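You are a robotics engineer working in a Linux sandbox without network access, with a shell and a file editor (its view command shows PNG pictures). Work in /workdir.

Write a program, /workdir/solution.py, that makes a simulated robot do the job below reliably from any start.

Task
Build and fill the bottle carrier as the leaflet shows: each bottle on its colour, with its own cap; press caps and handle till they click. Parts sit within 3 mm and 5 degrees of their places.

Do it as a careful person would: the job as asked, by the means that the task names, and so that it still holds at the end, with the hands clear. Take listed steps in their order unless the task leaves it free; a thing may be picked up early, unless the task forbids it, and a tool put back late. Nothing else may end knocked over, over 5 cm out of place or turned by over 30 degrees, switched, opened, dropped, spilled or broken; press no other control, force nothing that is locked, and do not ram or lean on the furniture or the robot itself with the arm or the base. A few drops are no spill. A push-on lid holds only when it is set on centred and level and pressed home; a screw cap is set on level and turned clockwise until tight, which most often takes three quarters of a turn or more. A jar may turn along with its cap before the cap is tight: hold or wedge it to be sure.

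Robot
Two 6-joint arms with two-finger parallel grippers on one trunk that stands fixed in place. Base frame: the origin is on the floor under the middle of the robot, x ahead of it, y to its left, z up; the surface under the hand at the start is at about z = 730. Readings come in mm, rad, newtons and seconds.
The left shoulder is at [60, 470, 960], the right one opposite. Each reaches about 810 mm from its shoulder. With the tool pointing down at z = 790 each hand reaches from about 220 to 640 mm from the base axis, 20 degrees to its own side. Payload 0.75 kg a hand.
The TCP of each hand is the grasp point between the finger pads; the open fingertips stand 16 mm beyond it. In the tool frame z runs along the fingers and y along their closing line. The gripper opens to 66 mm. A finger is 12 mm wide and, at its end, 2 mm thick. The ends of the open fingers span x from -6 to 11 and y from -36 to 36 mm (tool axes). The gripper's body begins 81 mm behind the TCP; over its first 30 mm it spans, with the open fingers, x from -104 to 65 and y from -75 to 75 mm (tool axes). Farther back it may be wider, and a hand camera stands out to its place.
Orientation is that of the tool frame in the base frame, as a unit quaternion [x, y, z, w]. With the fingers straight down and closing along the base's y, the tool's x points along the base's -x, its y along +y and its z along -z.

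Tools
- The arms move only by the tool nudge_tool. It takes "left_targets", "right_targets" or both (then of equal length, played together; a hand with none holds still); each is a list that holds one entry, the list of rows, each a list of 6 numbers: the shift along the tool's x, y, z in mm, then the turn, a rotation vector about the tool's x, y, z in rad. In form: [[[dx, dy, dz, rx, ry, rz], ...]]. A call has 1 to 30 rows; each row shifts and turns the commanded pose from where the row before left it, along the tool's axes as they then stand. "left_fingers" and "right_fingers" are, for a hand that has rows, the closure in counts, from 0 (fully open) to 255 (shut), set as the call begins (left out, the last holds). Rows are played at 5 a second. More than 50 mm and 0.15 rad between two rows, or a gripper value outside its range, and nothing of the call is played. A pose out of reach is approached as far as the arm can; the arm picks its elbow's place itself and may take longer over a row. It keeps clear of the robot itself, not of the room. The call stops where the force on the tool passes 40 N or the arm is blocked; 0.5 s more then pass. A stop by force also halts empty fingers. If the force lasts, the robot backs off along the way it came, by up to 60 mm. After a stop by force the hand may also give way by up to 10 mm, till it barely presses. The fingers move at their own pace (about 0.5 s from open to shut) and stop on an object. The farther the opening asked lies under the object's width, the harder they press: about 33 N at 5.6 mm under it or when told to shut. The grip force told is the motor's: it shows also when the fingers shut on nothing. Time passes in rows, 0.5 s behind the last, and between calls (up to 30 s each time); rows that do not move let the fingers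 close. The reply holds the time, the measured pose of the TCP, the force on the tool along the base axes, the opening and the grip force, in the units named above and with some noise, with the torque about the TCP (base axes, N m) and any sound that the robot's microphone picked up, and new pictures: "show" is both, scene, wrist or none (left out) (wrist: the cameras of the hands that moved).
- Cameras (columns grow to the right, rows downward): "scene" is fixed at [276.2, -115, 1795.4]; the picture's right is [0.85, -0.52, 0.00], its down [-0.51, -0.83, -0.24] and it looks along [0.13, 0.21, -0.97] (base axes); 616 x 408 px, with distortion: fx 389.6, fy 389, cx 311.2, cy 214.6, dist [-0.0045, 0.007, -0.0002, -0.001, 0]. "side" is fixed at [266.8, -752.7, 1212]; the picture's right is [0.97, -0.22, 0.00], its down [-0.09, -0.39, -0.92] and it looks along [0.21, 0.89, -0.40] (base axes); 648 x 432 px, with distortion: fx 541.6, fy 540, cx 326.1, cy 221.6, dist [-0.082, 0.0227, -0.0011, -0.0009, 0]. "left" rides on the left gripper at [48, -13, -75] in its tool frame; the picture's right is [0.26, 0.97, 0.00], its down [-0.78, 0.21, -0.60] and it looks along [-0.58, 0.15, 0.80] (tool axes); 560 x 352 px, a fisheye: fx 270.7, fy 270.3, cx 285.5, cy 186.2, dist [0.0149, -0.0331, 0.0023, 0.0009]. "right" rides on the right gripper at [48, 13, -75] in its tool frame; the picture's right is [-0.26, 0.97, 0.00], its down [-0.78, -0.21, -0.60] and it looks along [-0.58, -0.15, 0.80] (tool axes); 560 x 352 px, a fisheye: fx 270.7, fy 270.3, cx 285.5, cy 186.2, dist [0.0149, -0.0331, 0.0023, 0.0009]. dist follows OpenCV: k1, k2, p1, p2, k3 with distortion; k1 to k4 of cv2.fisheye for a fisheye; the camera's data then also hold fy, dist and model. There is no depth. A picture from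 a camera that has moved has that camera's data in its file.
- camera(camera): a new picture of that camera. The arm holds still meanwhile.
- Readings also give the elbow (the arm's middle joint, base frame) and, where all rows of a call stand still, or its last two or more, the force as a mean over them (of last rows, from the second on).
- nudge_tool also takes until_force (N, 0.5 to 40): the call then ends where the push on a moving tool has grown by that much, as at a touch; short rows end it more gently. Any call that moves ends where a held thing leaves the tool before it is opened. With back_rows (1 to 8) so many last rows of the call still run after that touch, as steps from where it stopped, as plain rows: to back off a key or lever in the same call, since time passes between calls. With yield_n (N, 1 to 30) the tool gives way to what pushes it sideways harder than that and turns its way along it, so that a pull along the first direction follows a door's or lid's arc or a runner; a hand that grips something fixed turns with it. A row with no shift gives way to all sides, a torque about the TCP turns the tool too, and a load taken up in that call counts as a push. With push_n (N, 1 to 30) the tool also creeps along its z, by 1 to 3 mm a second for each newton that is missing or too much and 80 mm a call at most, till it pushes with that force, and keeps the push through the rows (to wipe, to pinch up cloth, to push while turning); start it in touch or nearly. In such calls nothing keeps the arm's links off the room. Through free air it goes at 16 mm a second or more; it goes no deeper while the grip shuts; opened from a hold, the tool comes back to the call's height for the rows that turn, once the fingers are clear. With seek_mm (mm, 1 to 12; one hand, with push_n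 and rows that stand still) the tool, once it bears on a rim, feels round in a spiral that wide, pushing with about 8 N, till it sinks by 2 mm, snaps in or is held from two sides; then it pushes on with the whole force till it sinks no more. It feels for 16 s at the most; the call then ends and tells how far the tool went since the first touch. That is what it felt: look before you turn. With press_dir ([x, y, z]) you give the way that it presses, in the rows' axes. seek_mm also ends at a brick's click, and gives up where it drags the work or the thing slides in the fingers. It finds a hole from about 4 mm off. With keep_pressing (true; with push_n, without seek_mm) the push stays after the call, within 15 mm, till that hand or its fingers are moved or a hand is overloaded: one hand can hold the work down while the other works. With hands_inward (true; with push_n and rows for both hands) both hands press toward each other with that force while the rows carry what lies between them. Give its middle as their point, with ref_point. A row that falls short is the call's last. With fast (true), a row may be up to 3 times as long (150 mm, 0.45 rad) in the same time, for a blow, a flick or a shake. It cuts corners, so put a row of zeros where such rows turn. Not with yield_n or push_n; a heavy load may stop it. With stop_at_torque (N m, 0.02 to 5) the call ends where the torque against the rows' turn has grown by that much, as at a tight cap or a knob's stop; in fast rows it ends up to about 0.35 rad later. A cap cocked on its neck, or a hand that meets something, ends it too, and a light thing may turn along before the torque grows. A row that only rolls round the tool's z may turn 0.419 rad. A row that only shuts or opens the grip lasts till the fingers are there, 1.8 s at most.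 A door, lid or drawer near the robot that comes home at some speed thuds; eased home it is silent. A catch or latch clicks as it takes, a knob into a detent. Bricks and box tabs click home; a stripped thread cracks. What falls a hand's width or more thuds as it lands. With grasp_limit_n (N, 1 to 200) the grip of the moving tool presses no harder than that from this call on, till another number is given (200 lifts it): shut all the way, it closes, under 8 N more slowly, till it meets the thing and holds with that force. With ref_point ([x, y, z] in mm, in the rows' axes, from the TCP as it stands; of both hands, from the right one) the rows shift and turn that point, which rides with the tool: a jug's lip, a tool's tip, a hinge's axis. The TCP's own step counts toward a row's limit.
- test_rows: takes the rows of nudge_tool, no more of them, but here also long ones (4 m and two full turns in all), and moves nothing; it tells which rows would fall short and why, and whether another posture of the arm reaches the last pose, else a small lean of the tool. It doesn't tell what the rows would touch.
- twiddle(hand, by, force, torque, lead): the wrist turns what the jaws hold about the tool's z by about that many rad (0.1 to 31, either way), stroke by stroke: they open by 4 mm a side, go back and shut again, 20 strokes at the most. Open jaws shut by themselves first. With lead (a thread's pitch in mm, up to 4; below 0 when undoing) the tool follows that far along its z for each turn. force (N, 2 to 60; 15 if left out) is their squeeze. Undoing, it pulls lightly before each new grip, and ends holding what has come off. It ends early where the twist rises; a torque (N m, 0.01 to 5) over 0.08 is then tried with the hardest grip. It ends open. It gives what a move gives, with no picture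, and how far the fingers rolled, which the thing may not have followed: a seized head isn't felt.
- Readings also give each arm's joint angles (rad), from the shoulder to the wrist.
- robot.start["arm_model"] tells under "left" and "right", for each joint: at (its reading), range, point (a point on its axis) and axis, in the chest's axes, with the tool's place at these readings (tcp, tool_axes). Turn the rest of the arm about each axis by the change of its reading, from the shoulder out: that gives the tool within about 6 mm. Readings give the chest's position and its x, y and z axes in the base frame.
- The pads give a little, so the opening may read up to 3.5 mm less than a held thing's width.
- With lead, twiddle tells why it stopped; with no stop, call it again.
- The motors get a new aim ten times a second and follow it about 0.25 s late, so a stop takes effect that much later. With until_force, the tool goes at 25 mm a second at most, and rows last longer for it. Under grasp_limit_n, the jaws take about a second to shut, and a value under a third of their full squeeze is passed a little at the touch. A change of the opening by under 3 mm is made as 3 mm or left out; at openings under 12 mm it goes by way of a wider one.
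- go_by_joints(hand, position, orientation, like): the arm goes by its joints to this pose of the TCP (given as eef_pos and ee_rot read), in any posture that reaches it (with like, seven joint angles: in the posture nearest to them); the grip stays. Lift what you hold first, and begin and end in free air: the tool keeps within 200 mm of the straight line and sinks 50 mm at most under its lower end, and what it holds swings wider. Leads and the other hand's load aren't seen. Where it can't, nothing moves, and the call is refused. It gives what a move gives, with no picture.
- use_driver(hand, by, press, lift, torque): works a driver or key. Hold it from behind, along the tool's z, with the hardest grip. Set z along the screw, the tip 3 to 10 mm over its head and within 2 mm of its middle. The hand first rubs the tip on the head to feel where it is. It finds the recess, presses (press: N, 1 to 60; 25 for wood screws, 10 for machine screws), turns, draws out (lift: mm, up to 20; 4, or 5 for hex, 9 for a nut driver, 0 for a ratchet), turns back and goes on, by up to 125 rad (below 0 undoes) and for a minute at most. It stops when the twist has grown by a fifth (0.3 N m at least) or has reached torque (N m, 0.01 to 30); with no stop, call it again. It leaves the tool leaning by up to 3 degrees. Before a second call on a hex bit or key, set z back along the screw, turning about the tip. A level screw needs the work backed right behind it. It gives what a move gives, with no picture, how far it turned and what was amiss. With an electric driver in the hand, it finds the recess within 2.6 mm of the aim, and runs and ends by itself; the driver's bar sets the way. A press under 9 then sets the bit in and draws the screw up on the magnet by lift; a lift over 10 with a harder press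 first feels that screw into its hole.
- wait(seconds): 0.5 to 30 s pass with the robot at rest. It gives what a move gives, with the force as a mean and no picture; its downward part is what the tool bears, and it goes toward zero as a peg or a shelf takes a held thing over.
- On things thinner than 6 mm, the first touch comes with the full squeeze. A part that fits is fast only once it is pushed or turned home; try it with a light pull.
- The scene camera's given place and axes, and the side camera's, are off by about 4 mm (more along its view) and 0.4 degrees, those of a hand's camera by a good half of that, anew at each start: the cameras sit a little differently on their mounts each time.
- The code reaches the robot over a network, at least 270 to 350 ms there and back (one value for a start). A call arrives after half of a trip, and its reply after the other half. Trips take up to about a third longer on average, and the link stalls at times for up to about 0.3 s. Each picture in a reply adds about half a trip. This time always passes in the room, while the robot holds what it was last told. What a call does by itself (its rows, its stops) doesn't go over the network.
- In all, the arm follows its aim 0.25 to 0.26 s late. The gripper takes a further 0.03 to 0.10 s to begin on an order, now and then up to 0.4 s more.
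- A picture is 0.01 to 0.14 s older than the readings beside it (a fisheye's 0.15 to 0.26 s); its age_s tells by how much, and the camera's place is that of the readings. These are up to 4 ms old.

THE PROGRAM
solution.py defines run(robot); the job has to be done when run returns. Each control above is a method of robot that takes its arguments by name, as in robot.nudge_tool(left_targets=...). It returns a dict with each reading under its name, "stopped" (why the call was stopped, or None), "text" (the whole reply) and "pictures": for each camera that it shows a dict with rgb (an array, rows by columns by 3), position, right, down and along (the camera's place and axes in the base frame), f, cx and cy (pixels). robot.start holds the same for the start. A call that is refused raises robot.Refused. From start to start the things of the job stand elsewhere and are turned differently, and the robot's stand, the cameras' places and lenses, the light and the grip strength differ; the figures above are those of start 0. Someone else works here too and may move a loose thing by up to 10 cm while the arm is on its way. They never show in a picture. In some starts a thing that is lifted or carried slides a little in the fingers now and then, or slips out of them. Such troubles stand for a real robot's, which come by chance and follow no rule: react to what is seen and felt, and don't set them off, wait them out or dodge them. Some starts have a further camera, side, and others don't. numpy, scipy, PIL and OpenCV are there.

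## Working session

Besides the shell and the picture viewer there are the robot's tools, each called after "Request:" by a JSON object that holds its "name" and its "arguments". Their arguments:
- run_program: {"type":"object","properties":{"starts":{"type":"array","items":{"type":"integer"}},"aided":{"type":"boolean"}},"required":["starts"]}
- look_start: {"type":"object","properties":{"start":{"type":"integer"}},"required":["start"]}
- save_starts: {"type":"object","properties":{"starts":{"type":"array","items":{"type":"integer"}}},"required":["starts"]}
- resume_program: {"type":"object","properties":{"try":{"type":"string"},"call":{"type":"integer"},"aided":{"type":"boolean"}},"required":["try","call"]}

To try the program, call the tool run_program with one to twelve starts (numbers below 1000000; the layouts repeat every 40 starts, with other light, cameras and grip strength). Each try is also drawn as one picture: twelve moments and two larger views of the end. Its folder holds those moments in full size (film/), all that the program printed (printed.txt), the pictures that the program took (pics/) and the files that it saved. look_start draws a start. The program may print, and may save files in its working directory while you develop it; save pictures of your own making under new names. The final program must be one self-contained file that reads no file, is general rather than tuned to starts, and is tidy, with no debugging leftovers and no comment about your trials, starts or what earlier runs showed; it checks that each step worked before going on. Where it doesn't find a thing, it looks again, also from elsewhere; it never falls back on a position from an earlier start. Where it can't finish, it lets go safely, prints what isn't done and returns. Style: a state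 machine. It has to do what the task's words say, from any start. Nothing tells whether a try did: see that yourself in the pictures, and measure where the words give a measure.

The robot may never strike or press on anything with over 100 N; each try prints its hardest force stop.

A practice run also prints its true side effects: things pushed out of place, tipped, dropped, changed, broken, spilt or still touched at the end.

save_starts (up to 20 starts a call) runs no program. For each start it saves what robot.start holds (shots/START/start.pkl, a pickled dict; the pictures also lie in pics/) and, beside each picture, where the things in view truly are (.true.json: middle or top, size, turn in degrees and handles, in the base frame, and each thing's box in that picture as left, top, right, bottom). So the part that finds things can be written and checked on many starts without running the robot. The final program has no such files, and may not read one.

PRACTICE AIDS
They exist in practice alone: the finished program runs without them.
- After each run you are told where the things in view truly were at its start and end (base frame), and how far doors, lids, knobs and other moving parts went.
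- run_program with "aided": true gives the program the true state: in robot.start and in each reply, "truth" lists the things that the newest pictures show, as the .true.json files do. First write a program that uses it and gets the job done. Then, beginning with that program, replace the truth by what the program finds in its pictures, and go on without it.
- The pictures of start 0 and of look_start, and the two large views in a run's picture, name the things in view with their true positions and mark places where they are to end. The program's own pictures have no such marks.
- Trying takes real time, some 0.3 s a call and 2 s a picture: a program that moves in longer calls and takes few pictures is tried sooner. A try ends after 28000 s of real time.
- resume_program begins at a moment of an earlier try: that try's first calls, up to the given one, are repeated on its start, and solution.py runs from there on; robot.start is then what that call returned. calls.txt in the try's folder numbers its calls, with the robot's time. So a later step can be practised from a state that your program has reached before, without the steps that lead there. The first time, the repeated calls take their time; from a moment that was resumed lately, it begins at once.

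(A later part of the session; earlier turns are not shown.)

```bash
cd /workdir; cat src/d_arm.py src/e_parts.py
```

```text
# ---------------------------------------------------------------------------------------------------- arms

UPPER_ARM, FOREARM, HAND = np.array([59.5, 0, 300.0]), 300.0, 199.8


class Linkage(Body):
    """The joints of one arm, in the frame of its shoulder. The belief holds the offsets of their readings."""

    DOUBT = np.radians([1, 0.5, 0.5, 3, 2.5, 3.5])

    def __init__(self, belief, shoulder):
        mounting = Body(belief, "shoulder", local=shift(*shoulder), doubt=spread(4, 2, 0.2))
        super().__init__(belief, "linkage", None, mounting, np.zeros(6), self.DOUBT)
        self.angles, self.latest = np.zeros(6), (None, None)

    def chain(self, angles):
        """The frames of the six joints and the tool."""
        offsets = (0, 0, 0), (0, 0, 0), UPPER_ARM, (0, 0, FOREARM), (0, 0, 0), (0, 0, 0)
        frames = [np.eye(4)]
        for offset, axis, angle in zip(offsets, "zyyzyz", np.degrees(angles)):
            frames.append(frames[-1] @ shift(*offset) @ turn(axis, angle))
        return np.array(frames[1:] + [frames[-1] @ shift(z=HAND)])

    def solve(self, pose):
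        """The joint angles for a pose of the tool. The elbow is stretched out where the pose is too far."""
        wrist = apply(pose, (0, 0, -HAND))
        upper, crook = norm(UPPER_ARM), np.arctan2(UPPER_ARM[0], UPPER_ARM[2])
        cosine = (wrist @ wrist - upper ** 2 - FOREARM ** 2) / (2 * upper * FOREARM)
        bend, waist = np.arccos(min(cosine, 1)), np.arctan2(wrist[1], wrist[0])
        lift = (np.arctan2(norm(wrist[:2]), wrist[2]) - crook
                - np.arctan2(FOREARM * np.sin(bend), upper + FOREARM * np.cos(bend)))
        rest = turn("y", -np.degrees(lift + bend + crook)) @ turn("z", -np.degrees(waist)) @ pose
        return np.array([waist, lift, bend + crook, np.arctan2(rest[1, 2], rest[0, 2]),
                         np.arccos(np.clip(rest[2, 2], -1, 1)), np.arctan2(rest[2, 1], -rest[2, 0])])

    def frames(self):
        """The true frames of the joints and the tool, in the base frame."""
        angles = tuple(self.angles + self.local)
        if angles != self.latest[0]:
            self.latest = angles, self.chain(angles)
        return self.parent.pose() @ self.latest[1]

    def axes(self):
        """The small motion in the base frame for a turn of each joint."""
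        return np.array([adjoint(frame)[:, k] for frame, k in zip(self.frames(), (5, 4, 4, 5, 4, 5))]).T

    def pose(self):
        return self.frames()[-1]

    def motions(self):
        out = self.parent.motions()
        out[:, self.span] = self.axes()
        return out

    def corrected(self, step):
        return self.local + step

    def doubt_more(self):
        self.belief.cov[self.span, self.span] += np.diag(np.square(0.06 * self.DOUBT))


class Forearm(Body):
    def __init__(self, belief, linkage):
        shape = Shape()
        shape.box((-36, -36, -FOREARM - 30), (36, 36, 25))
        super().__init__(belief, "forearm", shape, linkage, np.eye(4))

    def pose(self):
        return self.parent.frames()[3]


def camera_pose(picture):
    pose = shift(*picture["position"])
    pose[:3, :3] = Rotation.from_matrix(np.c_[picture["right"], picture["down"], picture["along"]]).as_matrix()
    return pose


class Setback(Exception):
    """A step did not go as planned."""


class Arm:
    """One arm with its hand and camera. All its poses are true ones, as far as the belief knows."""

    PLAY = spread(0.4, 0.4, 0.1, 0.1)
    STIFFNESS = np.array([170e3, 320e3, 300e3, 35e3, 115e3, 35e3])
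    JITTER = np.radians([0.06, 0.15, 0.28, 0.15, 0.15, 0.2])
    LEARNING = np.array([0.4, 0.4, 0.2, 0.2, 0.2, 0.2])
    OPEN = 66.0

    def __init__(self, robot, belief, name, hear):
        self.robot, self.belief, self.name, self.hear = robot, belief, name, hear
        self.side = 1 if name == "left" else -1
        self.shoulder = np.array([60.0, 470.0 * self.side, 960.0])
        self.linkage = Linkage(belief, self.shoulder)
        self.hand = Body(belief, name + " hand", None, self.linkage, np.eye(4), self.PLAY)
        self.forearm = Forearm(belief, self.linkage)
        self.limbs = self.hand, self.forearm
        self.mount = inv(shift(*self.shoulder) @ self.reading(robot.start)) @ camera_pose(robot.start["pictures"][name])
        self.camera = Body(belief, name, None, self.hand, self.mount, spread(1.4, 2.8, 0.3, 0.3))
        self.eye = View(robot.start["pictures"][name], self.camera)
        self.lags = np.radians([[0.13, 0.37, 0.85, 0.2, 0.2, 0.17], [-0.13, 0.03, 0.0, -0.17, -0.2, -0.17]])
        self.rising = np.ones(6, int)
        self.command = self.reading(robot.start)
        self.opening = self.fellow = self.aim = self.force = None
        self.trim, self.bias = np.zeros(6), np.zeros(3)
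        self.passed = self.linkage.angles = self.linkage.solve(self.command)
        self.read(robot.start)

    def reading(self, reply):
        pose = shift(*(reply[self.name + "_eef_pos"] - self.shoulder))
        pose[:3, :3] = Rotation.from_quat(reply[self.name + "_ee_rot"]).as_matrix()
        return pose

    def follow(self, reading):
        """Takes in a new reading of the tool. What the offsets leave unexplained changes as the arm moves."""
        before = self.linkage.pose()
        self.linkage.angles = self.linkage.solve(reading)
        distance, angle = gap(before, self.linkage.pose())
        kept = np.exp(-distance / 150 - angle / 25)
        self.hand.local = screw(kept * unscrew(self.hand.local))
        self.belief.cov[self.hand.span] *= kept
        self.belief.cov[:, self.hand.span] *= kept
        self.hand.loosen(self.PLAY * np.sqrt(1 - kept ** 2))

    def read(self, reply):
        self.follow(self.reading(reply))
        self.width = reply[self.name + "_grip_width"]
        self.hand.shape = gripper_shape(round(self.width * 2) / 2)

    def call(self, control, **arguments):
        """Uses a control of the robot. The resting arm creeps, so both take in the reply."""
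        reply = getattr(self.robot, control)(**arguments)
        self.read(reply)
        self.fellow.read(reply)
        self.force = reply[self.name + "_force"][2]
        self.hear(reply["text"])
        return reply

    def pose(self):
        return self.hand.pose()

    def laden(self):
        return len(self.hand.load()) > 1

    def pads(self):
        """The tool's axes at the place where the fingers pinch."""
        return self.pose() @ shift(2.5, 0, 14)

    def view(self):
        picture = self.robot.camera(camera=self.name)["pictures"][self.name]
        self.follow(shift(*-self.shoulder) @ camera_pose(picture) @ inv(self.mount))
        return View(picture, self.camera)

    def joints(self, pose):
        """The readings at which the hand is truly at the pose."""
        return self.linkage.solve(inv(self.linkage.parent.pose()) @ pose @ inv(self.hand.local)) - self.linkage.local

    @contextmanager
    def imagine(self, pose):
        """Lets the belief have the hand at the pose for a while."""
        angles, self.linkage.angles = self.linkage.angles, self.joints(pose)
        try:
            yield
        finally:
            self.linkage.angles = angles

    def room(self, poses, width=None, skip=()):
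        """The clearance of the forearm, the hand and what it carries at each of the poses."""
        movers = [(self.hand.shape if width is None else gripper_shape(width), np.eye(4))]
        movers += [(body.shape, inv(self.pose()) @ body.pose()) for body in self.belief.solids(skip)
                   if body.rides(self.hand)]
        skip = [*skip, *self.limbs, *(body for body in self.belief.bodies if body.rides(self.hand))]
        forearms = [self.linkage.parent.pose() @ self.linkage.chain(self.joints(pose) + self.linkage.local)[3]
                    for pose in poses]
        return np.minimum(self.belief.clearance(movers, poses, skip),
                          self.belief.clearance([(self.forearm.shape, np.eye(4))], forearms, skip))

    def facing(self, target, yaw, elevation, distance):
        """The pose in which the camera looks at the target, past the tips of the fingers."""
        tool = pointing((0, 0, 0), yaw, 71 - elevation)
        sight = apply(turn("z", yaw) @ turn("y", elevation), (distance, 0, 0))
        return shift(*(target - sight - apply(tool, self.camera.local[:3, 3]))) @ tool

    def strain(self, pose):
        """How awkward the pose is for the arm: about 0 to 1, and infinite where it is out of reach."""
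        waist, lift, elbow, twist, wrist, roll = np.degrees(self.joints(pose))
        if abs(waist) > 80 or not (34 < elbow < 160 and lift < 68 and abs(twist) < 120 and 18 < wrist < 120 and abs(roll) < 165):
            return np.inf
        return (max(0, 68 - elbow) / 32) ** 2 + (twist / 120) ** 2 + (roll / 180) ** 2 + (max(0, 40 - wrist) / 30) ** 2

    def raised(self, pose, height):
        """The pose lifted to a height, and drawn in as far as the arm needs for that."""
        pose = shift(z=max(0, height - pose[2, 3])) @ pose
        while norm(reach := apply(pose, (0, 0, -HAND)) - self.shoulder) > 590 and norm(reach[:2]) > 100:
            pose = shift(*(-5 * unit(reach[:2]))) @ pose
        return pose

    def tool(self, angles):
        """Where the hand truly is at these readings."""
        return self.linkage.parent.pose() @ self.linkage.chain(angles + self.linkage.local)[-1] @ self.hand.local

    def sweep(self, a, b):
        """Poses from a to b with all joints turning evenly."""
        first, last = self.joints(a), self.joints(b)
        count = int(max(abs(last - first) @ [650, 550, 400, 150, 220, 0] / 42, np.degrees(abs(last - first).max()) / 7,
                        gap(a, b)[1] / 7)) + 1
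        return [self.tool(angles) for angles in np.linspace(first, last, count + 1)[1:]]

    def path(self, poses, step=35.0):
        """Poses to pass in even steps, with a gentle start and end."""
        way = [poses[0]] + [pose for a, b in pairwise(poses) for pose in between(a, b, step)]
        for _ in range(2):
            for index in (-1, 1):
                a, b = (way[-1], way[-2]) if index < 0 else way[:2]
                if max(gap(a, b) / np.array([8, 2])) > 1:
                    way.insert(index, a @ screw(0.35 * unscrew(inv(a) @ b)))
        return way[1:]

    def lag(self, angles):
        """How far each joint comes to rest from its aim, after falling and after rising. The shoulder's lag grows
        with the weight that it bears."""
        elbow = apply(turn("y", np.degrees(angles[1])), UPPER_ARM)[0]
        moment = 0.02 * elbow + 0.0114 * FOREARM * np.sin(angles[1] + angles[2])
        return self.lags + moment * np.radians([[0, 0.22, 0, 0, 0, 0], [0, 0.03, 0, 0, 0, 0]])

    def anchor(self):
        """Sets the commanded pose afresh, to where it keeps the arm as it stands."""
        angles = self.linkage.angles - self.lag(self.linkage.angles).mean(0)
        self.command = self.linkage.chain(angles)[-1]
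        like = np.insert(angles * [-self.side, 1, 1, -self.side, 1, -self.side], 2, 0)
        orientation = Rotation.from_matrix(self.command[:3, :3]).as_quat()
        position = self.command[:3, 3] + self.shoulder
        try:
            self.call("go_by_joints", hand=self.name, position=position.tolist(), orientation=orientation.tolist(),
                      like=like.tolist())
        except self.robot.Refused:
            self.command = self.linkage.chain(self.linkage.angles)[-1]

    def play(self, rows, **options):
        for first in range(0, len(rows), 30):
            reply = self.call("nudge_tool", **{self.name + "_targets": [rows[first:first + 30]]}, **options)
            if reply["stopped"]:
                self.anchor()
                raise Setback(f"the {self.name} arm was stopped: {reply['stopped']}")
            if "out of reach" in reply["text"]:
                self.anchor()
                if np.any(rows):
                    raise Setback(f"the {self.name} arm fell short")

    def drive(self, *poses, step=8.0, push=0.0):
        """Goes on from the last aim through the poses. Each joint is led by the lag that friction gives it in the
        way that it turns, and by what it yields to the force with which the fingertips are to push down."""
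        force = np.array([0, 0, -push])
        wrench = np.r_[force, np.cross(apply(self.pose(), (0, 0, 17)), force)]
        lead = self.linkage.axes().T @ wrench / self.STIFFNESS
        rows = []
        for pose in self.path([self.aim, *poses], step):
            angles = self.joints(pose) + self.trim
            turning = abs(angles - self.passed) > self.JITTER
            self.rising = np.where(turning, angles > self.passed, self.rising)
            self.passed = np.where(turning, angles, self.passed)
            command = self.linkage.chain(angles - self.lag(angles)[self.rising, range(6)] + lead)[-1]
            distance, angle = gap(self.command, command)
            for left in range(int(max(distance / 48, angle / 8.3)) + 1, 0, -1):
                row = unscrew(inv(self.command) @ command) / left
                rows.append(row.tolist())
                self.command = self.command @ screw(row)
        self.aim = poses[-1]
        self.play(rows)

    def move(self, *poses, step=35.0, free=True):
        """Goes from where the hand is through the poses. In free air the lags are learnt."""
        self.aim, self.passed, self.trim = self.pose(), self.linkage.angles, np.zeros(6)
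        turned = abs(self.joints(poses[-1]) - self.linkage.angles) > 0.015
        self.drive(*poses, step=step)
        if free:
            if max(gap(self.pose(), self.aim) / np.array([20, 4])) > 1:
                self.anchor()
                raise Setback(f"the {self.name} arm did not get where it was sent")
            surprise = self.linkage.angles - self.joints(self.aim)
            self.lags[self.rising, range(6)] += turned * np.clip(surprise, -0.008, 0.008) * self.LEARNING

    def miss(self, point=(0, 0, 17)):
        return apply(self.pose(), point) - apply(self.aim, point)

    def trim_by(self, motion):
        self.trim = self.trim + self.joints(motion @ self.aim) - self.joints(self.aim)

    def steer(self, point):
        """Trims the next moves so that a point of the hand gets over its place. A slight turn about the wrist does
        that with the least backlash."""
        wrist = apply(self.aim, (0, 0, -HAND))
        lever, step = apply(self.aim, point) - wrist, -0.9 * self.miss(point)
        step[2] = -step[:2] @ lever[:2] / lever[2]
        self.trim_by(shift(*wrist) @ screw([0, 0, 0, *np.cross(lever, step) / (lever @ lever)]) @ shift(*-wrist))

    def refine(self, tolerance, point=(0, 0, 17)):
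        """Corrects till a point of the hand is that nearly over or under its place."""
        for attempt in range(6):
            *aside, above = self.miss(point)
            high = above > 2
            if norm(aside) < tolerance + 0.1 * attempt and not high:
                return
            self.steer(point)
            if high:
                self.trim_by(shift(z=-0.7 * above))
            self.drive(self.aim)
        if norm(np.maximum(self.miss(point), [-np.inf, -np.inf, 0])) > 5:
            raise Setback(f"something is in the way of the {self.name} hand")

    def settle(self, pose, tolerance, point=(0, 0, 17)):
        self.move(pose)
        self.refine(tolerance, point)

    def meet(self, pose):
        """Goes to a pose in the air, and corrects in all directions."""
        self.move(pose)
        for _ in range(4):
            if norm(self.miss()) > 1.5:
                self.trim_by(shift(*-0.7 * self.miss()))
                self.drive(self.aim)

    def unload(self):
        """Takes back the push, without lifting the hand."""
        self.aim = shift(z=self.miss()[2]) @ self.aim
        self.passed = self.joints(self.aim) + self.trim
        self.drive(self.aim)

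    def route(self, goal):
        """Poses that take the hand to the goal over whatever is in between, or none if there is no such way."""
        def crossing(a, b):
            way = self.sweep(a, b)
            poses = np.array([*between(a, way[0], 12), *way, *between([a, *way][-2], b, 12)])
            near = norm(poses[:, None, :3, 3] - [start[:3, 3], goal[:3, 3]], axis=2)
            return way if (self.room(poses) >= np.minimum(18, (ends - 2 + 0.3 * near).min(1))).all() else []

        start = self.pose()
        ends = self.room([start, goal])
        if ends[1] < 0:
            return []
        if way := crossing(start, goal):
            return way
        for back, rise in product((0, 60), range(0, 260, 20)):
            out, height = start @ shift(z=-back), max(start[2, 3], goal[2, 3]) + rise
            up, over = self.raised(out, height), self.raised(goal, height)
            if ((way := crossing(up, over)) and self.room(between(over, goal, 20)).min() > min(ends[1] - 3, 10)
                    and self.room(between(start, out, 20) + between(out, up, 20)).min() > min(ends[0], 0) - 3):
                return [out, up, *way, goal] if back else [up, *way, goal]
        return []

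    def go(self, goal):
        """Takes the hand to the goal if the way is free."""
        if way := self.route(goal):
            self.move(*way, step=45)
        return bool(way)

    def travel(self, goal):
        """Takes the hand to the goal, and the other arm out of the way if need be."""
        if not (self.go(goal) or self.fellow.park() and self.go(goal)):
            raise Setback(f"the {self.name} arm has no free way")

    def back_off(self, height):
        self.move(self.raised(self.pose(), self.pose()[2, 3] + height))

    def retreat(self, distance):
        self.move(self.pose() @ shift(z=-distance), step=20)

    def park(self):
        home = pointing((300, 330 * self.side, 1000), -30 * self.side)
        return gap(self.pose(), home)[0] > 20 and self.go(home)

    def watch(self, target, yaw, elevation, distance):
        """Points the camera at the target, from as near to this side as the arm has room."""
        for extra, swing in product((0, 40, 80), (0, -15, 15, -30, 30, -50, 50)):
            pose = self.facing(target, yaw + swing, elevation, distance + extra)
            if self.strain(pose) < 2 and self.room([pose], self.OPEN)[0] > 30 and self.go(pose):
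                if not self.laden():
                    self.fingers(self.OPEN)
                return True
        return False

    def fingers(self, width, force=200):
        if width == self.opening:
            return
        self.opening = width
        closure = int(np.clip((self.OPEN - width) / 0.259, 0, 255))
        self.play([[0.0] * 6] * 2, **{self.name + "_fingers": closure, "grasp_limit_n": force})


# ---------------------------------------------------------------------------------------------------- parts

class Part(Body):
    """A thing to be put in. Its seat is a pose on its home, and its looks and its way in are relative to the seat.

    Holds are the poses of a hand in which the part can be put in. Rests are the ways it may lie after a fall, each
    with its headings, and picks are the holds, each with its width, in which it is then picked up for the other hand.
    """

    turns = (0,)
    clicks = False
    pushes, rest, capture = (0, 4, 8), 1.0, np.inf
    lift, entry = 40.0, 80.0
    shake = spread(1.5, 1.5, 2, 1)
    slide = np.array([1.5, 0.5, 1.5, *np.radians([1.5, 3, 1])])

    def __init__(self, belief, name, shape, home, seat):
        super().__init__(belief, name, shape)
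        self.home, self.seat, self.width = home, seat, self.girth
        self.arm = self.hold = self.goal = None
        self.done = self.clicked = self.passing = self.fallen = False
        self.attempts = self.presses = self.strays = 0

    def ajar(self):
        return min(Arm.OPEN, self.width + 12)

    def opening(self):
        return self.ajar() if self.parent is self.home else min(Arm.OPEN, self.width + self.play)

    def held(self):
        return self.arm is not None and self.parent is self.arm.hand

    def fits(self, width):
        """Whether fingers that stopped at this width have the part between them."""
        return max(self.width / 2, self.width - 5) < width < self.width + 3

    def place(self):
        return self.home.pose() @ self.goal

    def error(self):
        """The part's pose relative to its seat, in the nearest of the turns that look alike."""
        error = inv(self.home.pose() @ self.seat) @ self.pose()
        return error @ turn("z", min(self.turns, key=lambda angle: abs(wrap(heading(error[:3, 0]) + angle))))

    def seated(self):
        error = self.error()
        *aside, above = apply(error, (0, 0, 0.6 * self.top)) - [0, 0, 0.6 * self.top]
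        return norm(aside) < 2.8 and abs(above) < 2 and gap(error, np.eye(4))[1] < 5

    def entered(self):
        """Whether the part is so far in that a push would bring it home."""
        error = self.error()
        return norm(error[:2, 3]) < 4.5 and error[2, 3] < self.rim - 1.5 and gap(error, np.eye(4))[1] < 8

    def let_go(self):
        """Has the belief leave the part where it comes to rest when the fingers open."""
        self.attach(self.home)
        self.loosen(self.shake)

    def reversed(self, view):
        """Whether the picture shows that the part is the other way up than believed."""
        return False


class Board(Part):
    """A divider or the plate. One lower corner goes in first and draws the carrier into line for the other."""

    turns = (0, 180)
    play, pressing_width = 23.0, 0.0
    drop = 16.0
    rests = [(turn("x", lean), range(0, 360, 10)) for lean in (90, 60, 120, 25, 155)]

    def __init__(self, belief, name, shape, home, seat, rim, holds, spots):
        self.half, self.girth, self.top = shape.skin.max(0) * [1, 2, 1]
        super().__init__(belief, name, shape, home, seat)
        self.rim, self.holds = rim - seat[2, 3], holds
        self.picks = [(shift(x, 0, z) @ turn("x", 90) @ fingertips((0, 0, 0), yaw + flip, tilt, 2.2 - abs(tilt) / 12),
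                       width) for (x, z, yaw, width), flip, tilt in product(spots, (0, 180), (0, 15, -15, 30, -30))]
        self.picks += [(fingertips((side * (self.half - 14), 0, 14), yaw, tilt), self.girth)
                       for side, yaw, tilt in product((-1, 1), (0, 180), (-150, -120, -90, 90, 120, 150, 180))]

    def leaning(self, offset, height, drop):
        """The board with its leading corner at this height, shifted that way and so much below the other."""
        lean = turn("y", np.degrees(np.arcsin(drop / 2 / self.half)))
        return shift(self.half + offset, 0, height) @ lean @ shift(-self.half)

    def looks(self):
        return [self.leaning(-2.5, self.top + 12, self.drop), self.leaning(-2.5, self.rim + 9, self.drop)]

    def way_in(self):
        drop, caught = self.drop, self.rim - self.drop / 2
        steps = ((-2.5, self.rim + 4, drop), (-2.5, caught, drop), (1.5, caught, drop), (1.5, caught - 1, drop / 2),
                 (1.4, caught - 4, 0), (1, caught - 11, 0), (0.6, caught / 3, 0), (0.6, 0.5, 0))
        return [self.leaning(*step) for step in steps]

    def assume_seated(self):
        self.reset(self.home, self.goal, spread(0.8, 1, 1, 0.5))

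    def let_go(self):
        if self.entered() and self.error()[2, 3] < 4:
            self.assume_seated()
        else:
            super().let_go()


class Plate(Board):
    """The plate finds its slot by sliding down the wall."""

    drop = 10.0

    @property
    def turns(self):
        return (0, 180) if self.fallen else (0,)

    def looks(self):
        return [shift(y=-3.5) @ pose for pose in super().looks()]

    def way_in(self):
        return [shift(y=1.5) @ pose for pose in super().way_in()]


class Round(Part):
    turns = tuple(range(0, 360, 15))

    def loosen(self, doubt, axes=None):
        """A turn about the part's own axis makes no difference."""
        super().loosen(doubt, axes)
        spin = self.span.stop - 1
        self.belief.cov[spin] = self.belief.cov[:, spin] = 0

    def error(self):
        error = inv(self.home.pose() @ self.seat) @ self.pose()
        return error @ turn("z", -heading(error[:3, 0]))


class Bottle(Round):
    girth, play = 50.0, 12.0
    lift, entry = 110.0, 80.0
    pushes, rim = (0, 3), 3.0
    shake = spread(1)
    holds = [fingertips((0, 0, height), 0, tilt) for height in (59, 67) for tilt in (0, 8, 14, 18, 22, 26, 30)]
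    rests = [(np.eye(4), (0,)), *((turn("y", lean), range(0, 360, 15)) for lean in (90, 60, 30))]
    picks = [(fingertips((0, 0, height), 0, side * tilt, 8), 50.0)
             for height, tilt, side in product((32, 18), (90, 75, 105, 60, 120, 135), (1, -1))]

    def __init__(self, belief, colour, carrier):
        super().__init__(belief, colour + " bottle", bottle_shape(colour), carrier, shift(*DOTS[colour], FLOOR))

    def pieces(self):
        return self.load()

    def seated(self):
        """A bottle without its cap has to be nearer to its place, since capping shifts it."""
        slack = (1.4 if len(self.load()) == 1 else 2.2) + 0.2 * self.attempts
        return self.standing() and norm(self.error()[:2, 3]) < min(slack, 3)

    def standing(self):
        error = self.error()
        return norm(error[:2, 3]) < 9 and abs(error[2, 3]) < 3 and slant(error) < 4

    def entered(self):
        return False

    def let_go(self):
        self.attach(self.home)
        if abs(self.error()[2, 3]) < 5:
            self.reset(self.home, upright(self.local, FLOOR), self.shake)
        else:
            self.loosen(spread(2, 2, 3))

    def looks(self):
        return [shift(z=75), shift(z=25)]

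    def way_in(self):
        return [shift(z=z) for z in (7, 3, 0)]


class Cap(Round):
    girth, play, pressing_width = 2 * CAP_RADIUS, 17.4, 16.0
    clicks = True
    top, entry, rim, rest, capture = CAP_TOP, 45.0, 9.0, 5.5, 2.0
    shake = spread(1.2, 1.2, 0.6)
    slide = np.array([1.5, 0.5, 1.5, *np.radians([0.4, 0.7, 0.4])])
    holds = [fingertips((0, 0, 3.5 + tilt / 10), 0, tilt) for tilt in (0, 6, 12, 18, 24, 30)]
    rests = [(np.eye(4), (0,)), (turn("y", 30), range(0, 360, 45)), (turn("y", 90), range(0, 180, 20))]
    picks = [(fingertips((0, 0, CAP_TOP / 2), 0, tilt, 4), 2 * CAP_RADIUS)
             for tilt in (165, -165, 150, -150, 180, 135, -135, 120, -120, 105, -105, 90, -90, 75, -75)]

    def __init__(self, belief, colour, bottle):
        super().__init__(belief, colour + " cap", cap_shape(colour), bottle, shift(z=96.5))

    def let_go(self):
        if norm(self.error()[:2, 3]) < 8 and self.error()[2, 3] < 7.5:
            bottle = self.home
            bottle.reset(bottle.home, bottle.local @ shift(*self.error()[:2, 3] / 2), bottle.shake)
            self.reset(bottle, shift(z=1) @ self.seat, spread(0.25, 1, 0.8))
        else:
            super().let_go()

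    def reversed(self, view):
        """Both ends have the same outline, but the top is evenly lit and the hollow is not."""
        sight = unit(apply(inv(self.pose()), view.camera.pose()[:3, 3]) - [0, 0, CAP_TOP / 2])
        end = CAP_TOP * (sight[2] > 0)
        face = apply(self.pose(), np.vstack([circle((0, 0, end), radius, radius + 3) for radius in (3, 7, 10, 13)]))
        pixels = view.pixels(face[self.belief.visible(view, face, self, solid=False)])
        if abs(sight[2]) < 0.6 or len(pixels) < 25:
            return False
        shades, ramp = sample(view.hsv[..., 2], pixels[None])[0], np.c_[pixels, np.ones(len(pixels))]
        hollow = (shades - ramp @ np.linalg.lstsq(ramp, shades)[0]).std() > 0.06 * shades.mean()
        return hollow == (sight[2] > 0)

    def looks(self):
        return [shift(*(-28 * self.hold[:2, 0]), 45), shift(z=22)]

    def way_in(self):
        return [shift(z=z) for z in (17, 13.5, 10.5, 7.5, 4.5, 2)]


class Handle(Part):
    turns = (0, 180)
    girth, play, pressing_width = 18.8, 31.2, 40.0
    clicks = True
    lift, entry, rim, rest, capture = 45.0, 60.0, 23.5, 2.0, 3.0
    top = HANDLE_HEIGHT + 9
    shake = spread(1.5, 1.5, 1.5, 1)
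    holds = [shift(z=HANDLE_HEIGHT) @ turn("x", side * tilt) @ pointing((0, 0, 3), 0)
             for tilt in (0, 12, 20, 26, 32, 38) for side in (-1, 1)]
    rests = [(turn("x", lean), range(0, 360, 8)) for lean in (88, 68, 108, 45)]
    picks = [(shift(x, 0, HANDLE_HEIGHT) @ turn("x", roll) @ fingertips((0, 0, 0), yaw, tilt, 6 - abs(tilt) / 12), 18.8)
             for tilt, roll, x, yaw in product((0, 20, -20), (90, 105, 75, 60), (-38, 38), (0, 180))]

    def __init__(self, belief, carrier):
        super().__init__(belief, "handle", handle_shape(), carrier, shift(z=24.3))

    def looks(self):
        return [shift(z=56), shift(z=38)]

    def way_in(self):
        return [shift(z=z) for z in (32, 27, 23, 18, 12, 6, 1)]
```

```bash
cd /workdir; cat -n src/f_job.py | sed -n 1,330p
```

```text
     1	
     2	
     3	# ---------------------------------------------------------------------------------------------------- the job
     4	
     5	WORK_PLACE = np.array([305.0, 24.0])
     6	STIR = spread(2.0, 0.0, 0.0, 1.0)
     7	
     8	
     9	def grid(x, y, step, heights, yaws=(0,)):
    10	    """Upright poses all over a patch of the table."""
    11	    cells = np.array(list(product(np.arange(*x, step), np.arange(*y, step), heights)))
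    12	    poses = np.repeat([turn("z", yaw) for yaw in yaws], len(cells), 0)
    13	    poses[:, :3, 3] = np.tile(cells, (len(yaws), 1))
    14	    return poses
    15	
    16	
    17	class Job:
    18	    """The state machine. Each state is a method that returns the name of the next."""
    19	
    20	    def __init__(self, robot):
    21	        self.robot = robot
    22	        self.belief = belief = Belief()
    23	        self.left, self.right = self.arms = [Arm(robot, belief, name, self.hear) for name in ("left", "right")]
    24	        self.left.fellow, self.right.fellow = self.right, self.left
    25	        self.room = Body(belief, "room", room_shape(), local=np.eye(4))
    26	        self.carrier = carrier = Body(belief, "carrier", carrier_shape())
    27	        self.kit = Body(belief, "blue tray", kit_shape())
    28	        self.tray = Body(belief, "white tray", tray_shape((-128, 128), (-116.5, 116.5)))
    29	        end_on = [fingertips((x, 0, 38), 180, tilt) for x, tilt in ((62, 48), (66, 52), (68, 58), (10, 0), (10, 15))]
    30	        off_middle = [fingertips((22, 0, 38), yaw, tilt) for tilt in (0, 10, 20, 30) for yaw in (180, 0)]
    31	        on_top = [fingertips((0, 0, 44), yaw, tilt) for tilt in (0, 10, 20, 30) for yaw in (180, 0)]
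    32	        self.boards = [Board(belief, "long divider", board_shape(186, 5, 60, (-32, 32), (53, 31)), carrier,
    33	                             shift(z=FLOOR), WALL_TOP, end_on)]
    34	        self.boards += [Board(belief, "short divider", board_shape(126, 5, 60, (0,), (5, 29)), carrier,
    35	                              shift(x, 0, FLOOR) @ turn("z", 90), WALL_TOP, off_middle) for x in (-32, 32)]
    36	        self.boards += [Plate(belief, "name plate", board_shape(50, 4, 58), carrier, shift(0, -74.5, 12), 37.0, on_top)]
    37	        self.bottles = [Bottle(belief, colour, carrier) for colour in COLOURS]
    38	        self.caps = [Cap(belief, colour, bottle) for colour, bottle in zip(COLOURS, self.bottles)]
    39	        self.handle = Handle(belief, carrier)
    40	        self.steps = [self.boards[:1], self.boards[1:3], self.boards[3:], self.bottles, self.caps, [self.handle]]
    41	        self.parts = [part for step in self.steps for part in step]
    42	        self.part = None
    43	        self.draws = self.setbacks = 0
    44	        self.inspected = False
    45	        self.state = "wake"
    46	
    47	    def run(self):
    48	        while self.state:
    49	            self.step()
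    50	
    51	    def step(self):
    52	        try:
    53	            self.state = getattr(self, self.state)()
    54	        except (Setback, self.robot.Refused) as setback:
    55	            print(f"{self.state}: {setback}")
    56	            self.setbacks += 1
    57	            ending = {"abandon": "finish", "finish": "report"}
    58	            self.state = ending.get(self.state, "recover" if self.setbacks < 25 else "abandon")
    59	
    60	    def hear(self, text):
    61	        """Notes whether the part in work has clicked home or popped off again."""
    62	        sounds = re.findall(r"\b(snap|click|pop)", text)
    63	        if sounds and self.part and self.part.clicks:
    64	            self.part.done = self.part.clicked = sounds[-1] != "pop"
    65	
    66	    # ------------------------------------------------------------------------------------------ seeing
    67	
    68	    def look(self, *arms, skip=()):
    69	        """Takes pictures, and fits the nearest things in them to keep the arms calibrated."""
    70	        views = [arm.view() for arm in arms]
    71	        for view in views:
    72	            eye = view.camera.pose()[:3, 3]
    73	            near = [body for body in (self.carrier, *self.parts) if body.known and body not in skip
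    74	                    and body.parent not in self.bottles and self.belief.exposure(body, view) > 0.3]
    75	            near.sort(key=lambda body: norm(apply(body.pose(), body.shape.skin) - eye, axis=1).min())
    76	            for body in near[:4]:
    77	                self.belief.observe(body, [view], 0.7)
    78	        return views
    79	
    80	    def track(self, body, views, doubt, axes=None, scales=(1, 3, 8), enough=0.8):
    81	        """Fits the body near its believed pose, allowing it more and more of a move. None if it is out of view."""
    82	        before, best = self.belief.save(), (0.55, None)
    83	        for number, scale in enumerate(scales):
    84	            body.loosen(scale * doubt, axes)
    85	            quality = self.belief.observe(body, views)
    86	            if quality is not None and quality - 0.06 * number > best[0]:
    87	                best = quality - 0.06 * number, self.belief.save()
    88	            self.belief.restore(before)
    89	            if quality is None or best[0] > enough:
    90	                break
    91	        self.belief.restore(best[1] or before)
    92	        return True if best[1] else None if quality is None else False
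    93	
    94	    def floor_at(self, point):
    95	        """The height of the tray's floor or the table under a point."""
    96	        for tray in (self.kit, self.tray):
    97	            if tray.known and tray.shape.distance(apply(inv(tray.pose()), [(*point[:2], TABLE + 2)]))[0] < 0:
    98	                return TABLE + TRAY_FLOOR
    99	        return TABLE
   100	
   101	    def search(self, body, view, poses, least=0.75):
   102	        """Looks for the body all over a picture."""
   103	        before, best = self.belief.save(), (least, None)
   104	        body.local = None
   105	        cleared = self.belief.save()
   106	        for pose in self.belief.candidates(body, view, poses, 3):
   107	            round_part = isinstance(body, Round)
   108	            if round_part and self.tray.known:
   109	                pose = upright(pose, self.floor_at(pose[:3, 3]))
   110	            self.belief.discover(body, view, pose, spread(60, 0.3, 0.05, 0 if round_part else 20))
   111	            quality = self.belief.observe(body, [view], least) or 0
   112	            if quality > best[0] and self.belief.exposure(body, view) > (0.55 if body is not self.carrier else 0.4):
   113	                if not round_part or self.belief.clearance([(body.shape, np.eye(4))], [body.pose()],
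   114	                                                           (body, self.tray, self.room))[0] > -4:
   115	                    best = quality, self.belief.save()
   116	            self.belief.restore(cleared)
   117	        self.belief.restore(best[1] or before)
   118	        return best[1] is not None
   119	
   120	    def take_stock(self, view):
   121	        """Refines what is known with this picture and looks in it for what is not, or is not where it was."""
   122	        def missing(body):
   123	            if not body.known:
   124	                return True
   125	            shown = self.belief.exposure(body, view)
   126	            return shown > 0.3 and not self.track(body, [view], STIR / 8, scales=(1, 12)) and shown > 0.55
   127	
   128	        if missing(self.carrier):
   129	            self.search(self.carrier, view, grid((220, 720), (-220, 300), 10, [TABLE], range(0, 360, 10)))
   130	        if not self.kit.known and self.search(self.kit, view, grid((380, 720), (-460, -40), 10, [TABLE],
   131	                                                                   range(-130, -45, 5)), 0.8):
   132	            places = (0, 0), (-45, -55), (-45, -110), (78, -85), (0, 54.5)
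   133	            for part, place in zip((*self.boards, self.handle), places):
   134	                doubt = spread(1, 0.3, 1, 0.7) + ([0, 0, 0, 0.03, -0.01, 0] if part is self.handle else np.zeros(6))
   135	                part.reset(self.kit, shift(*place, TRAY_FLOOR), doubt)
   136	        for part in (*self.boards, self.handle):
   137	            missing(part)
   138	        for bottle in sorted(self.bottles, key=lambda bottle: not bottle.known):
   139	            if not bottle.done and missing(bottle):
   140	                self.search(bottle, view, grid((220, 740), (60, 640), 6, [TABLE + TRAY_FLOOR]), 0.7)
   141	        if not self.tray.known and all(bottle.known for bottle in self.bottles):
   142	            places = np.array([bottle.pose()[:3, 3] for bottle in self.bottles])
   143	            self.tray.reset(None, shift(np.sort(places[:, 0])[-2] - 93, np.median(places[:, 1]), TABLE),
   144	                            spread(9, 0, 0, 3))
   145	            if self.belief.exposure(self.tray, view) < 0.4 or (self.belief.observe(self.tray, [view], 0.75) or 0) < 0.75:
   146	                self.tray.local = None
   147	        for cap in self.caps:
   148	            if self.tray.known and not cap.done and missing(cap):
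   149	                self.search(cap, view, grid((200, 720), (0, 640), 4, [TABLE + 3]))
   150	
   151	    def circle_carrier(self, arm, distance):
   152	        """Lets the arm see the carrier in several postures, which settles the offsets of its joints."""
   153	        arm.fellow.park()
   154	        target = self.carrier.pose()[:3, 3] + [0, 0, 20]
   155	        ahead = heading(target - arm.shoulder)
   156	        for swing, elevation in ((0, 50), (55, 65), (-55, 65)):
   157	            if arm.watch(target, ahead + swing, elevation, distance):
   158	                view = arm.view()
   159	                arm.linkage.doubt_more()
   160	                self.belief.observe(arm.hand, [view])
   161	                self.track(self.carrier, [view], STIR / 4, scales=(1, 10, 30))
   162	
   163	    # ------------------------------------------------------------------------------------------ states
   164	
   165	    def wake(self):
   166	        """Learns where each camera sits on its hand, from the fingers in its picture."""
   167	        for arm in self.arms:
   168	            arm.anchor()
   169	            arm.move(arm.raised(arm.pose(), 1000))
   170	            arm.park()
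   171	            arm.fingers(Arm.OPEN)
   172	            self.belief.observe(arm.hand, [arm.view()])
   173	        return "orient"
   174	
   175	    def orient(self):
   176	        """Finds the carrier and calibrates both arms on it."""
   177	        stations = [(self.left, (500, 50), -35, 65, 380), (self.left, (560, 150), -20, 60, 330),
   178	                    (self.right, (500, -30), 45, 65, 350), (self.right, (380, 50), 60, 70, 350)]
   179	        for arm, target, yaw, elevation, distance in stations:
   180	            if arm is self.right:
   181	                self.left.park()
   182	            if arm.watch(np.array([*target, TABLE + 20]), yaw, elevation, distance) and self.search(
   183	                    self.carrier, arm.view(), grid((220, 720), (-220, 300), 10, [TABLE], range(0, 360, 10))):
   184	                self.circle_carrier(arm, 300)
   185	                self.circle_carrier(arm.fellow, 300)
   186	                return "survey"
   187	        raise Setback("the carrier is not to be found")
   188	
   189	    def survey(self):
   190	        """Finds both trays and all parts."""
   191	        kit = [(490, -240, 25, 78, 420), (500, -220, 0, 65, 350), (480, -320, 0, 75, 400), (520, -140, 30, 65, 380)]
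   192	        tray = [(540, 330, 0, 70, 400), (480, 270, -25, 70, 400), (380, 330, 0, 88, 400), (380, 200, -50, 80, 380),
   193	                (420, 480, 20, 80, 350), (600, 330, -30, 55, 280), (280, 330, -60, 80, 350), (600, 240, 10, 55, 300)]
   194	        for arm, stations, things in ((self.right, kit, [self.kit]), (self.left, tray, self.bottles + self.caps)):
   195	            arm.fellow.park()
   196	            for number, (x, y, yaw, elevation, distance) in enumerate(stations):
   197	                if number < 2 or not all(thing.known for thing in things):
   198	                    if arm.watch(np.array([x, y, TABLE + 20]), yaw, elevation, distance):
   199	                        self.take_stock(arm.view())
   200	        return "draw"
   201	
   202	    def plan_drag(self):
   203	        """Poses along which the carrier slides, clear of the other things, to where both arms reach it."""
   204	        cells = np.stack(np.meshgrid(np.arange(100, 900, 4.0), np.arange(-400, 500, 4.0)), -1)
   205	        points = np.c_[cells.reshape(-1, 2), np.full(cells.size // 2, TABLE + 10)]
   206	        taken = np.zeros(len(points), bool)
   207	        for body in self.belief.solids((self.carrier, *self.left.limbs, *self.right.limbs)):
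   208	            taken |= body.shape.distance(apply(inv(body.pose()), points)) < 3
   209	        free = (~taken).reshape(cells.shape[:2]).astype(np.uint8)
   210	        room = 4 * (cv2.distanceTransform(free, cv2.DIST_L2, 5) - cv2.distanceTransform(1 - free, cv2.DIST_L2, 5))
   211	        outline = np.array([complex(x, y) for x, y, _ in field((-102, 102), (-72, 72), 0, (9, 7))]
   212	                           + [120, -120, -28 - 81j, 28 - 81j])
   213	        pose = self.carrier.pose()
   214	        start = np.array([*pose[:2, 3], heading(pose[:3, 0])])
   215	        blend = np.array([np.interp(np.linspace(0, 3, 37), range(4), corner) for corner in np.eye(4)]).T
   216	        best = np.inf, None
   217	        for goal_yaw in start[2] + wrap(np.array([-90, 90]) - start[2]):
   218	            mean = np.linspace(start, [*WORK_PLACE, goal_yaw], 4)
   219	            width = np.array([(0, 0, 0), (50, 50, 30), (50, 50, 30), (12, 25, 2)], float)
   220	            for _ in range(14):
   221	                draws = mean + width * self.belief.random.standard_normal((400, 4, 3))
   222	                paths = blend @ draws
   223	                feet = paths[..., :1] + 1j * paths[..., 1:2] + np.exp(1j * np.radians(paths[..., 2:])) * outline
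   224	                gaps = sample(room, (np.stack([feet.real, feet.imag], -1).reshape(400, -1, 2) - cells[0, 0]) / 4)
   225	                crowding = np.maximum(0, 24 - gaps.reshape(feet.shape).min(2)) ** 2
   226	                cost = (norm(np.diff(draws, axis=1) * [1, 1, 1.5], axis=2).sum(1) + 4 * crowding.mean(1)
   227	                        + crowding.max(1) + 2 * crowding[:, -1] + 10 * np.maximum(0, 216 - feet[:, -1, -1].real) ** 2
   228	                        + (((draws[:, -1] - [*WORK_PLACE, goal_yaw]) / [1.5, 2.5, 0.3]) ** 2).sum(1))
   229	                elite = draws[np.argsort(cost)[:25]]
   230	                mean, width = elite.mean(0), 0.7 * elite.std(0) + 0.4 * width
   231	                if cost.min() < best[0]:
   232	                    best = cost.min(), paths[cost.argmin()]
   233	        return [shift(x, y, TABLE) @ turn("z", yaw) for x, y, yaw in best[1]]
   234	
   235	    def draw(self):
   236	        """Draws the carrier in by one of its walls, in as many goes as the arms need."""
   237	        carrier, path = self.carrier, self.plan_drag()
   238	        distance, angle = gap(carrier.pose(), path[-1])
   239	        if distance < 18 and angle < 8:
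   240	            return "calibrate"
   241	        self.draws += 1
   242	        if self.draws > 6:
   243	            raise Setback("the carrier cannot be drawn in")
   244	        spots = [(x, y * (WALL_Y + WALL / 2), 0) for x in (-64, 64) for y in (-1, 1)]
   245	        spots += [(x * (WALL_X + WALL / 2), y, 90) for x in (-1, 1) for y in (-36, 36)]
   246	        options = []
   247	        for arm, (x, y, yaw), flip, tilt in product(self.arms, spots, (0, 180), (0, 15, 28, 40, 50)):
   248	            hold = fingertips((x, y, WALL_TOP - 20), yaw + flip, tilt)
   249	            if np.isfinite(arm.strain(path[0] @ hold) + arm.strain(shift(z=50) @ path[0] @ hold)):
   250	                strains, rolls = [], [arm.joints(path[0] @ hold)[5]]
   251	                for pose in path:
   252	                    rolls.append(arm.joints(pose @ hold)[5])
   253	                    if not np.isfinite(strain := arm.strain(pose @ hold)) or abs(rolls[-1] - rolls[-2]) > 1:
   254	                        break
   255	                    strains.append(strain)
   256	                options.append((len(strains) - tilt / 25 - max(strains), len(strains), arm, hold))
   257	        best = 0, 0, None, None
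   258	        for merit, count, arm, hold in sorted(options, key=lambda option: -option[0]):
   259	            if merit > best[0]:
   260	                poses = [pose @ hold for pose in path[:count]]
   261	                tight = np.flatnonzero(arm.room(poses, 40, (carrier, *arm.fellow.limbs)) < 12)
   262	                free = tight[0] if len(tight) else count
   263	                if merit - count + free > best[0]:
   264	                    best = merit - count + free, free, arm, hold
   265	        _, count, arm, hold = best
   266	        if count < 3:
   267	            raise Setback("no wall of the carrier is within reach")
   268	        arm.fellow.park()
   269	        arm.fingers(40)
   270	        if not self.close_in(arm, carrier, hold, STIR):
   271	            arm.back_off(60)
   272	            self.find_carrier(arm)
   273	            return "draw"
   274	        if gap(carrier.pose(), path[0])[0] > 12:
   275	            arm.back_off(60)
   276	            return "draw"
   277	        arm.fingers(0)
   278	        if arm.width > WALL - 4:
   279	            carrier.attach(arm.hand)
   280	            for stretch in np.array_split(np.arange(1, count), -(-count // 13)):
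   281	                arm.move(*[shift(z=1) @ path[i] @ inv(carrier.local) for i in stretch], step=20, free=False)
   282	            carrier.attach(None)
   283	        carrier.reset(None, upright(carrier.pose(), TABLE), spread(5, 0.1, 0.05, 3))
   284	        arm.fingers(30)
   285	        arm.back_off(70)
   286	        arm.fingers(Arm.OPEN)
   287	        self.find_carrier(arm)
   288	        return "draw"
   289	
   290	    def find_carrier(self, first):
   291	        for arm in (first, first.fellow):
   292	            target = self.carrier.pose()[:3, 3]
   293	            arm.fellow.park()
   294	            if arm.watch(target, heading(target - arm.shoulder), 62, 260):
   295	                view = arm.view()
   296	                if self.track(self.carrier, [view], STIR) or self.search(
   297	                        self.carrier, view, grid((220, 720), (-220, 300), 10, [TABLE], range(0, 360, 10))):
   298	                    return
   299	        raise Setback("the carrier is not to be found")
   300	
   301	    def calibrate(self):
   302	        for arm in self.arms:
   303	            self.circle_carrier(arm, 210)
   304	        return "choose"
   305	
   306	    def close_in(self, arm, body, hold, doubt):
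   307	        """Brings the open fingers round the body, looking on the way. False if it is not where it was."""
   308	        for distance in (75, 22):
   309	            grasp = body.pose() @ hold
   310	            stop = shift(*(distance * unit(np.array([0, 0, 1.0]) - grasp[:3, 2]))) @ grasp
   311	            if distance == 75:
   312	                arm.travel(arm.raised(stop, 0))
   313	            else:
   314	                arm.move(stop)
   315	            if not self.track(body, self.look(arm, skip=[body]), doubt) or gap(body.pose() @ hold, grasp)[0] > 15:
   316	                return False
   317	        arm.settle(body.pose() @ hold, 1.2)
   318	        return True
   319	
   320	    def plan_grasp(self, part):
   321	        """Chooses the arm, the hold and the turn at the seat that leave the hand room and strain the arm least.
   322	        Returns that room."""
   323	        def best(base, lift, width):
   324	            poses = [base @ turn("z", angle) @ hold for angle in part.turns]
   325	            strains = np.array([max(arm.strain(pose), arm.strain(shift(z=lift) @ pose)) for pose in poses])
   326	            rooms = np.full(len(poses), -np.inf)
   327	            within = np.flatnonzero(np.isfinite(strains))
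   328	            if len(within):
   329	                rooms[within] = arm.room([poses[i] for i in within], width, (*part.load(), *arm.fellow.limbs))
   330	            merits = np.minimum(rooms, 0.2 * np.minimum(rooms, 8) + 2.4) - 1.5 * strains
```

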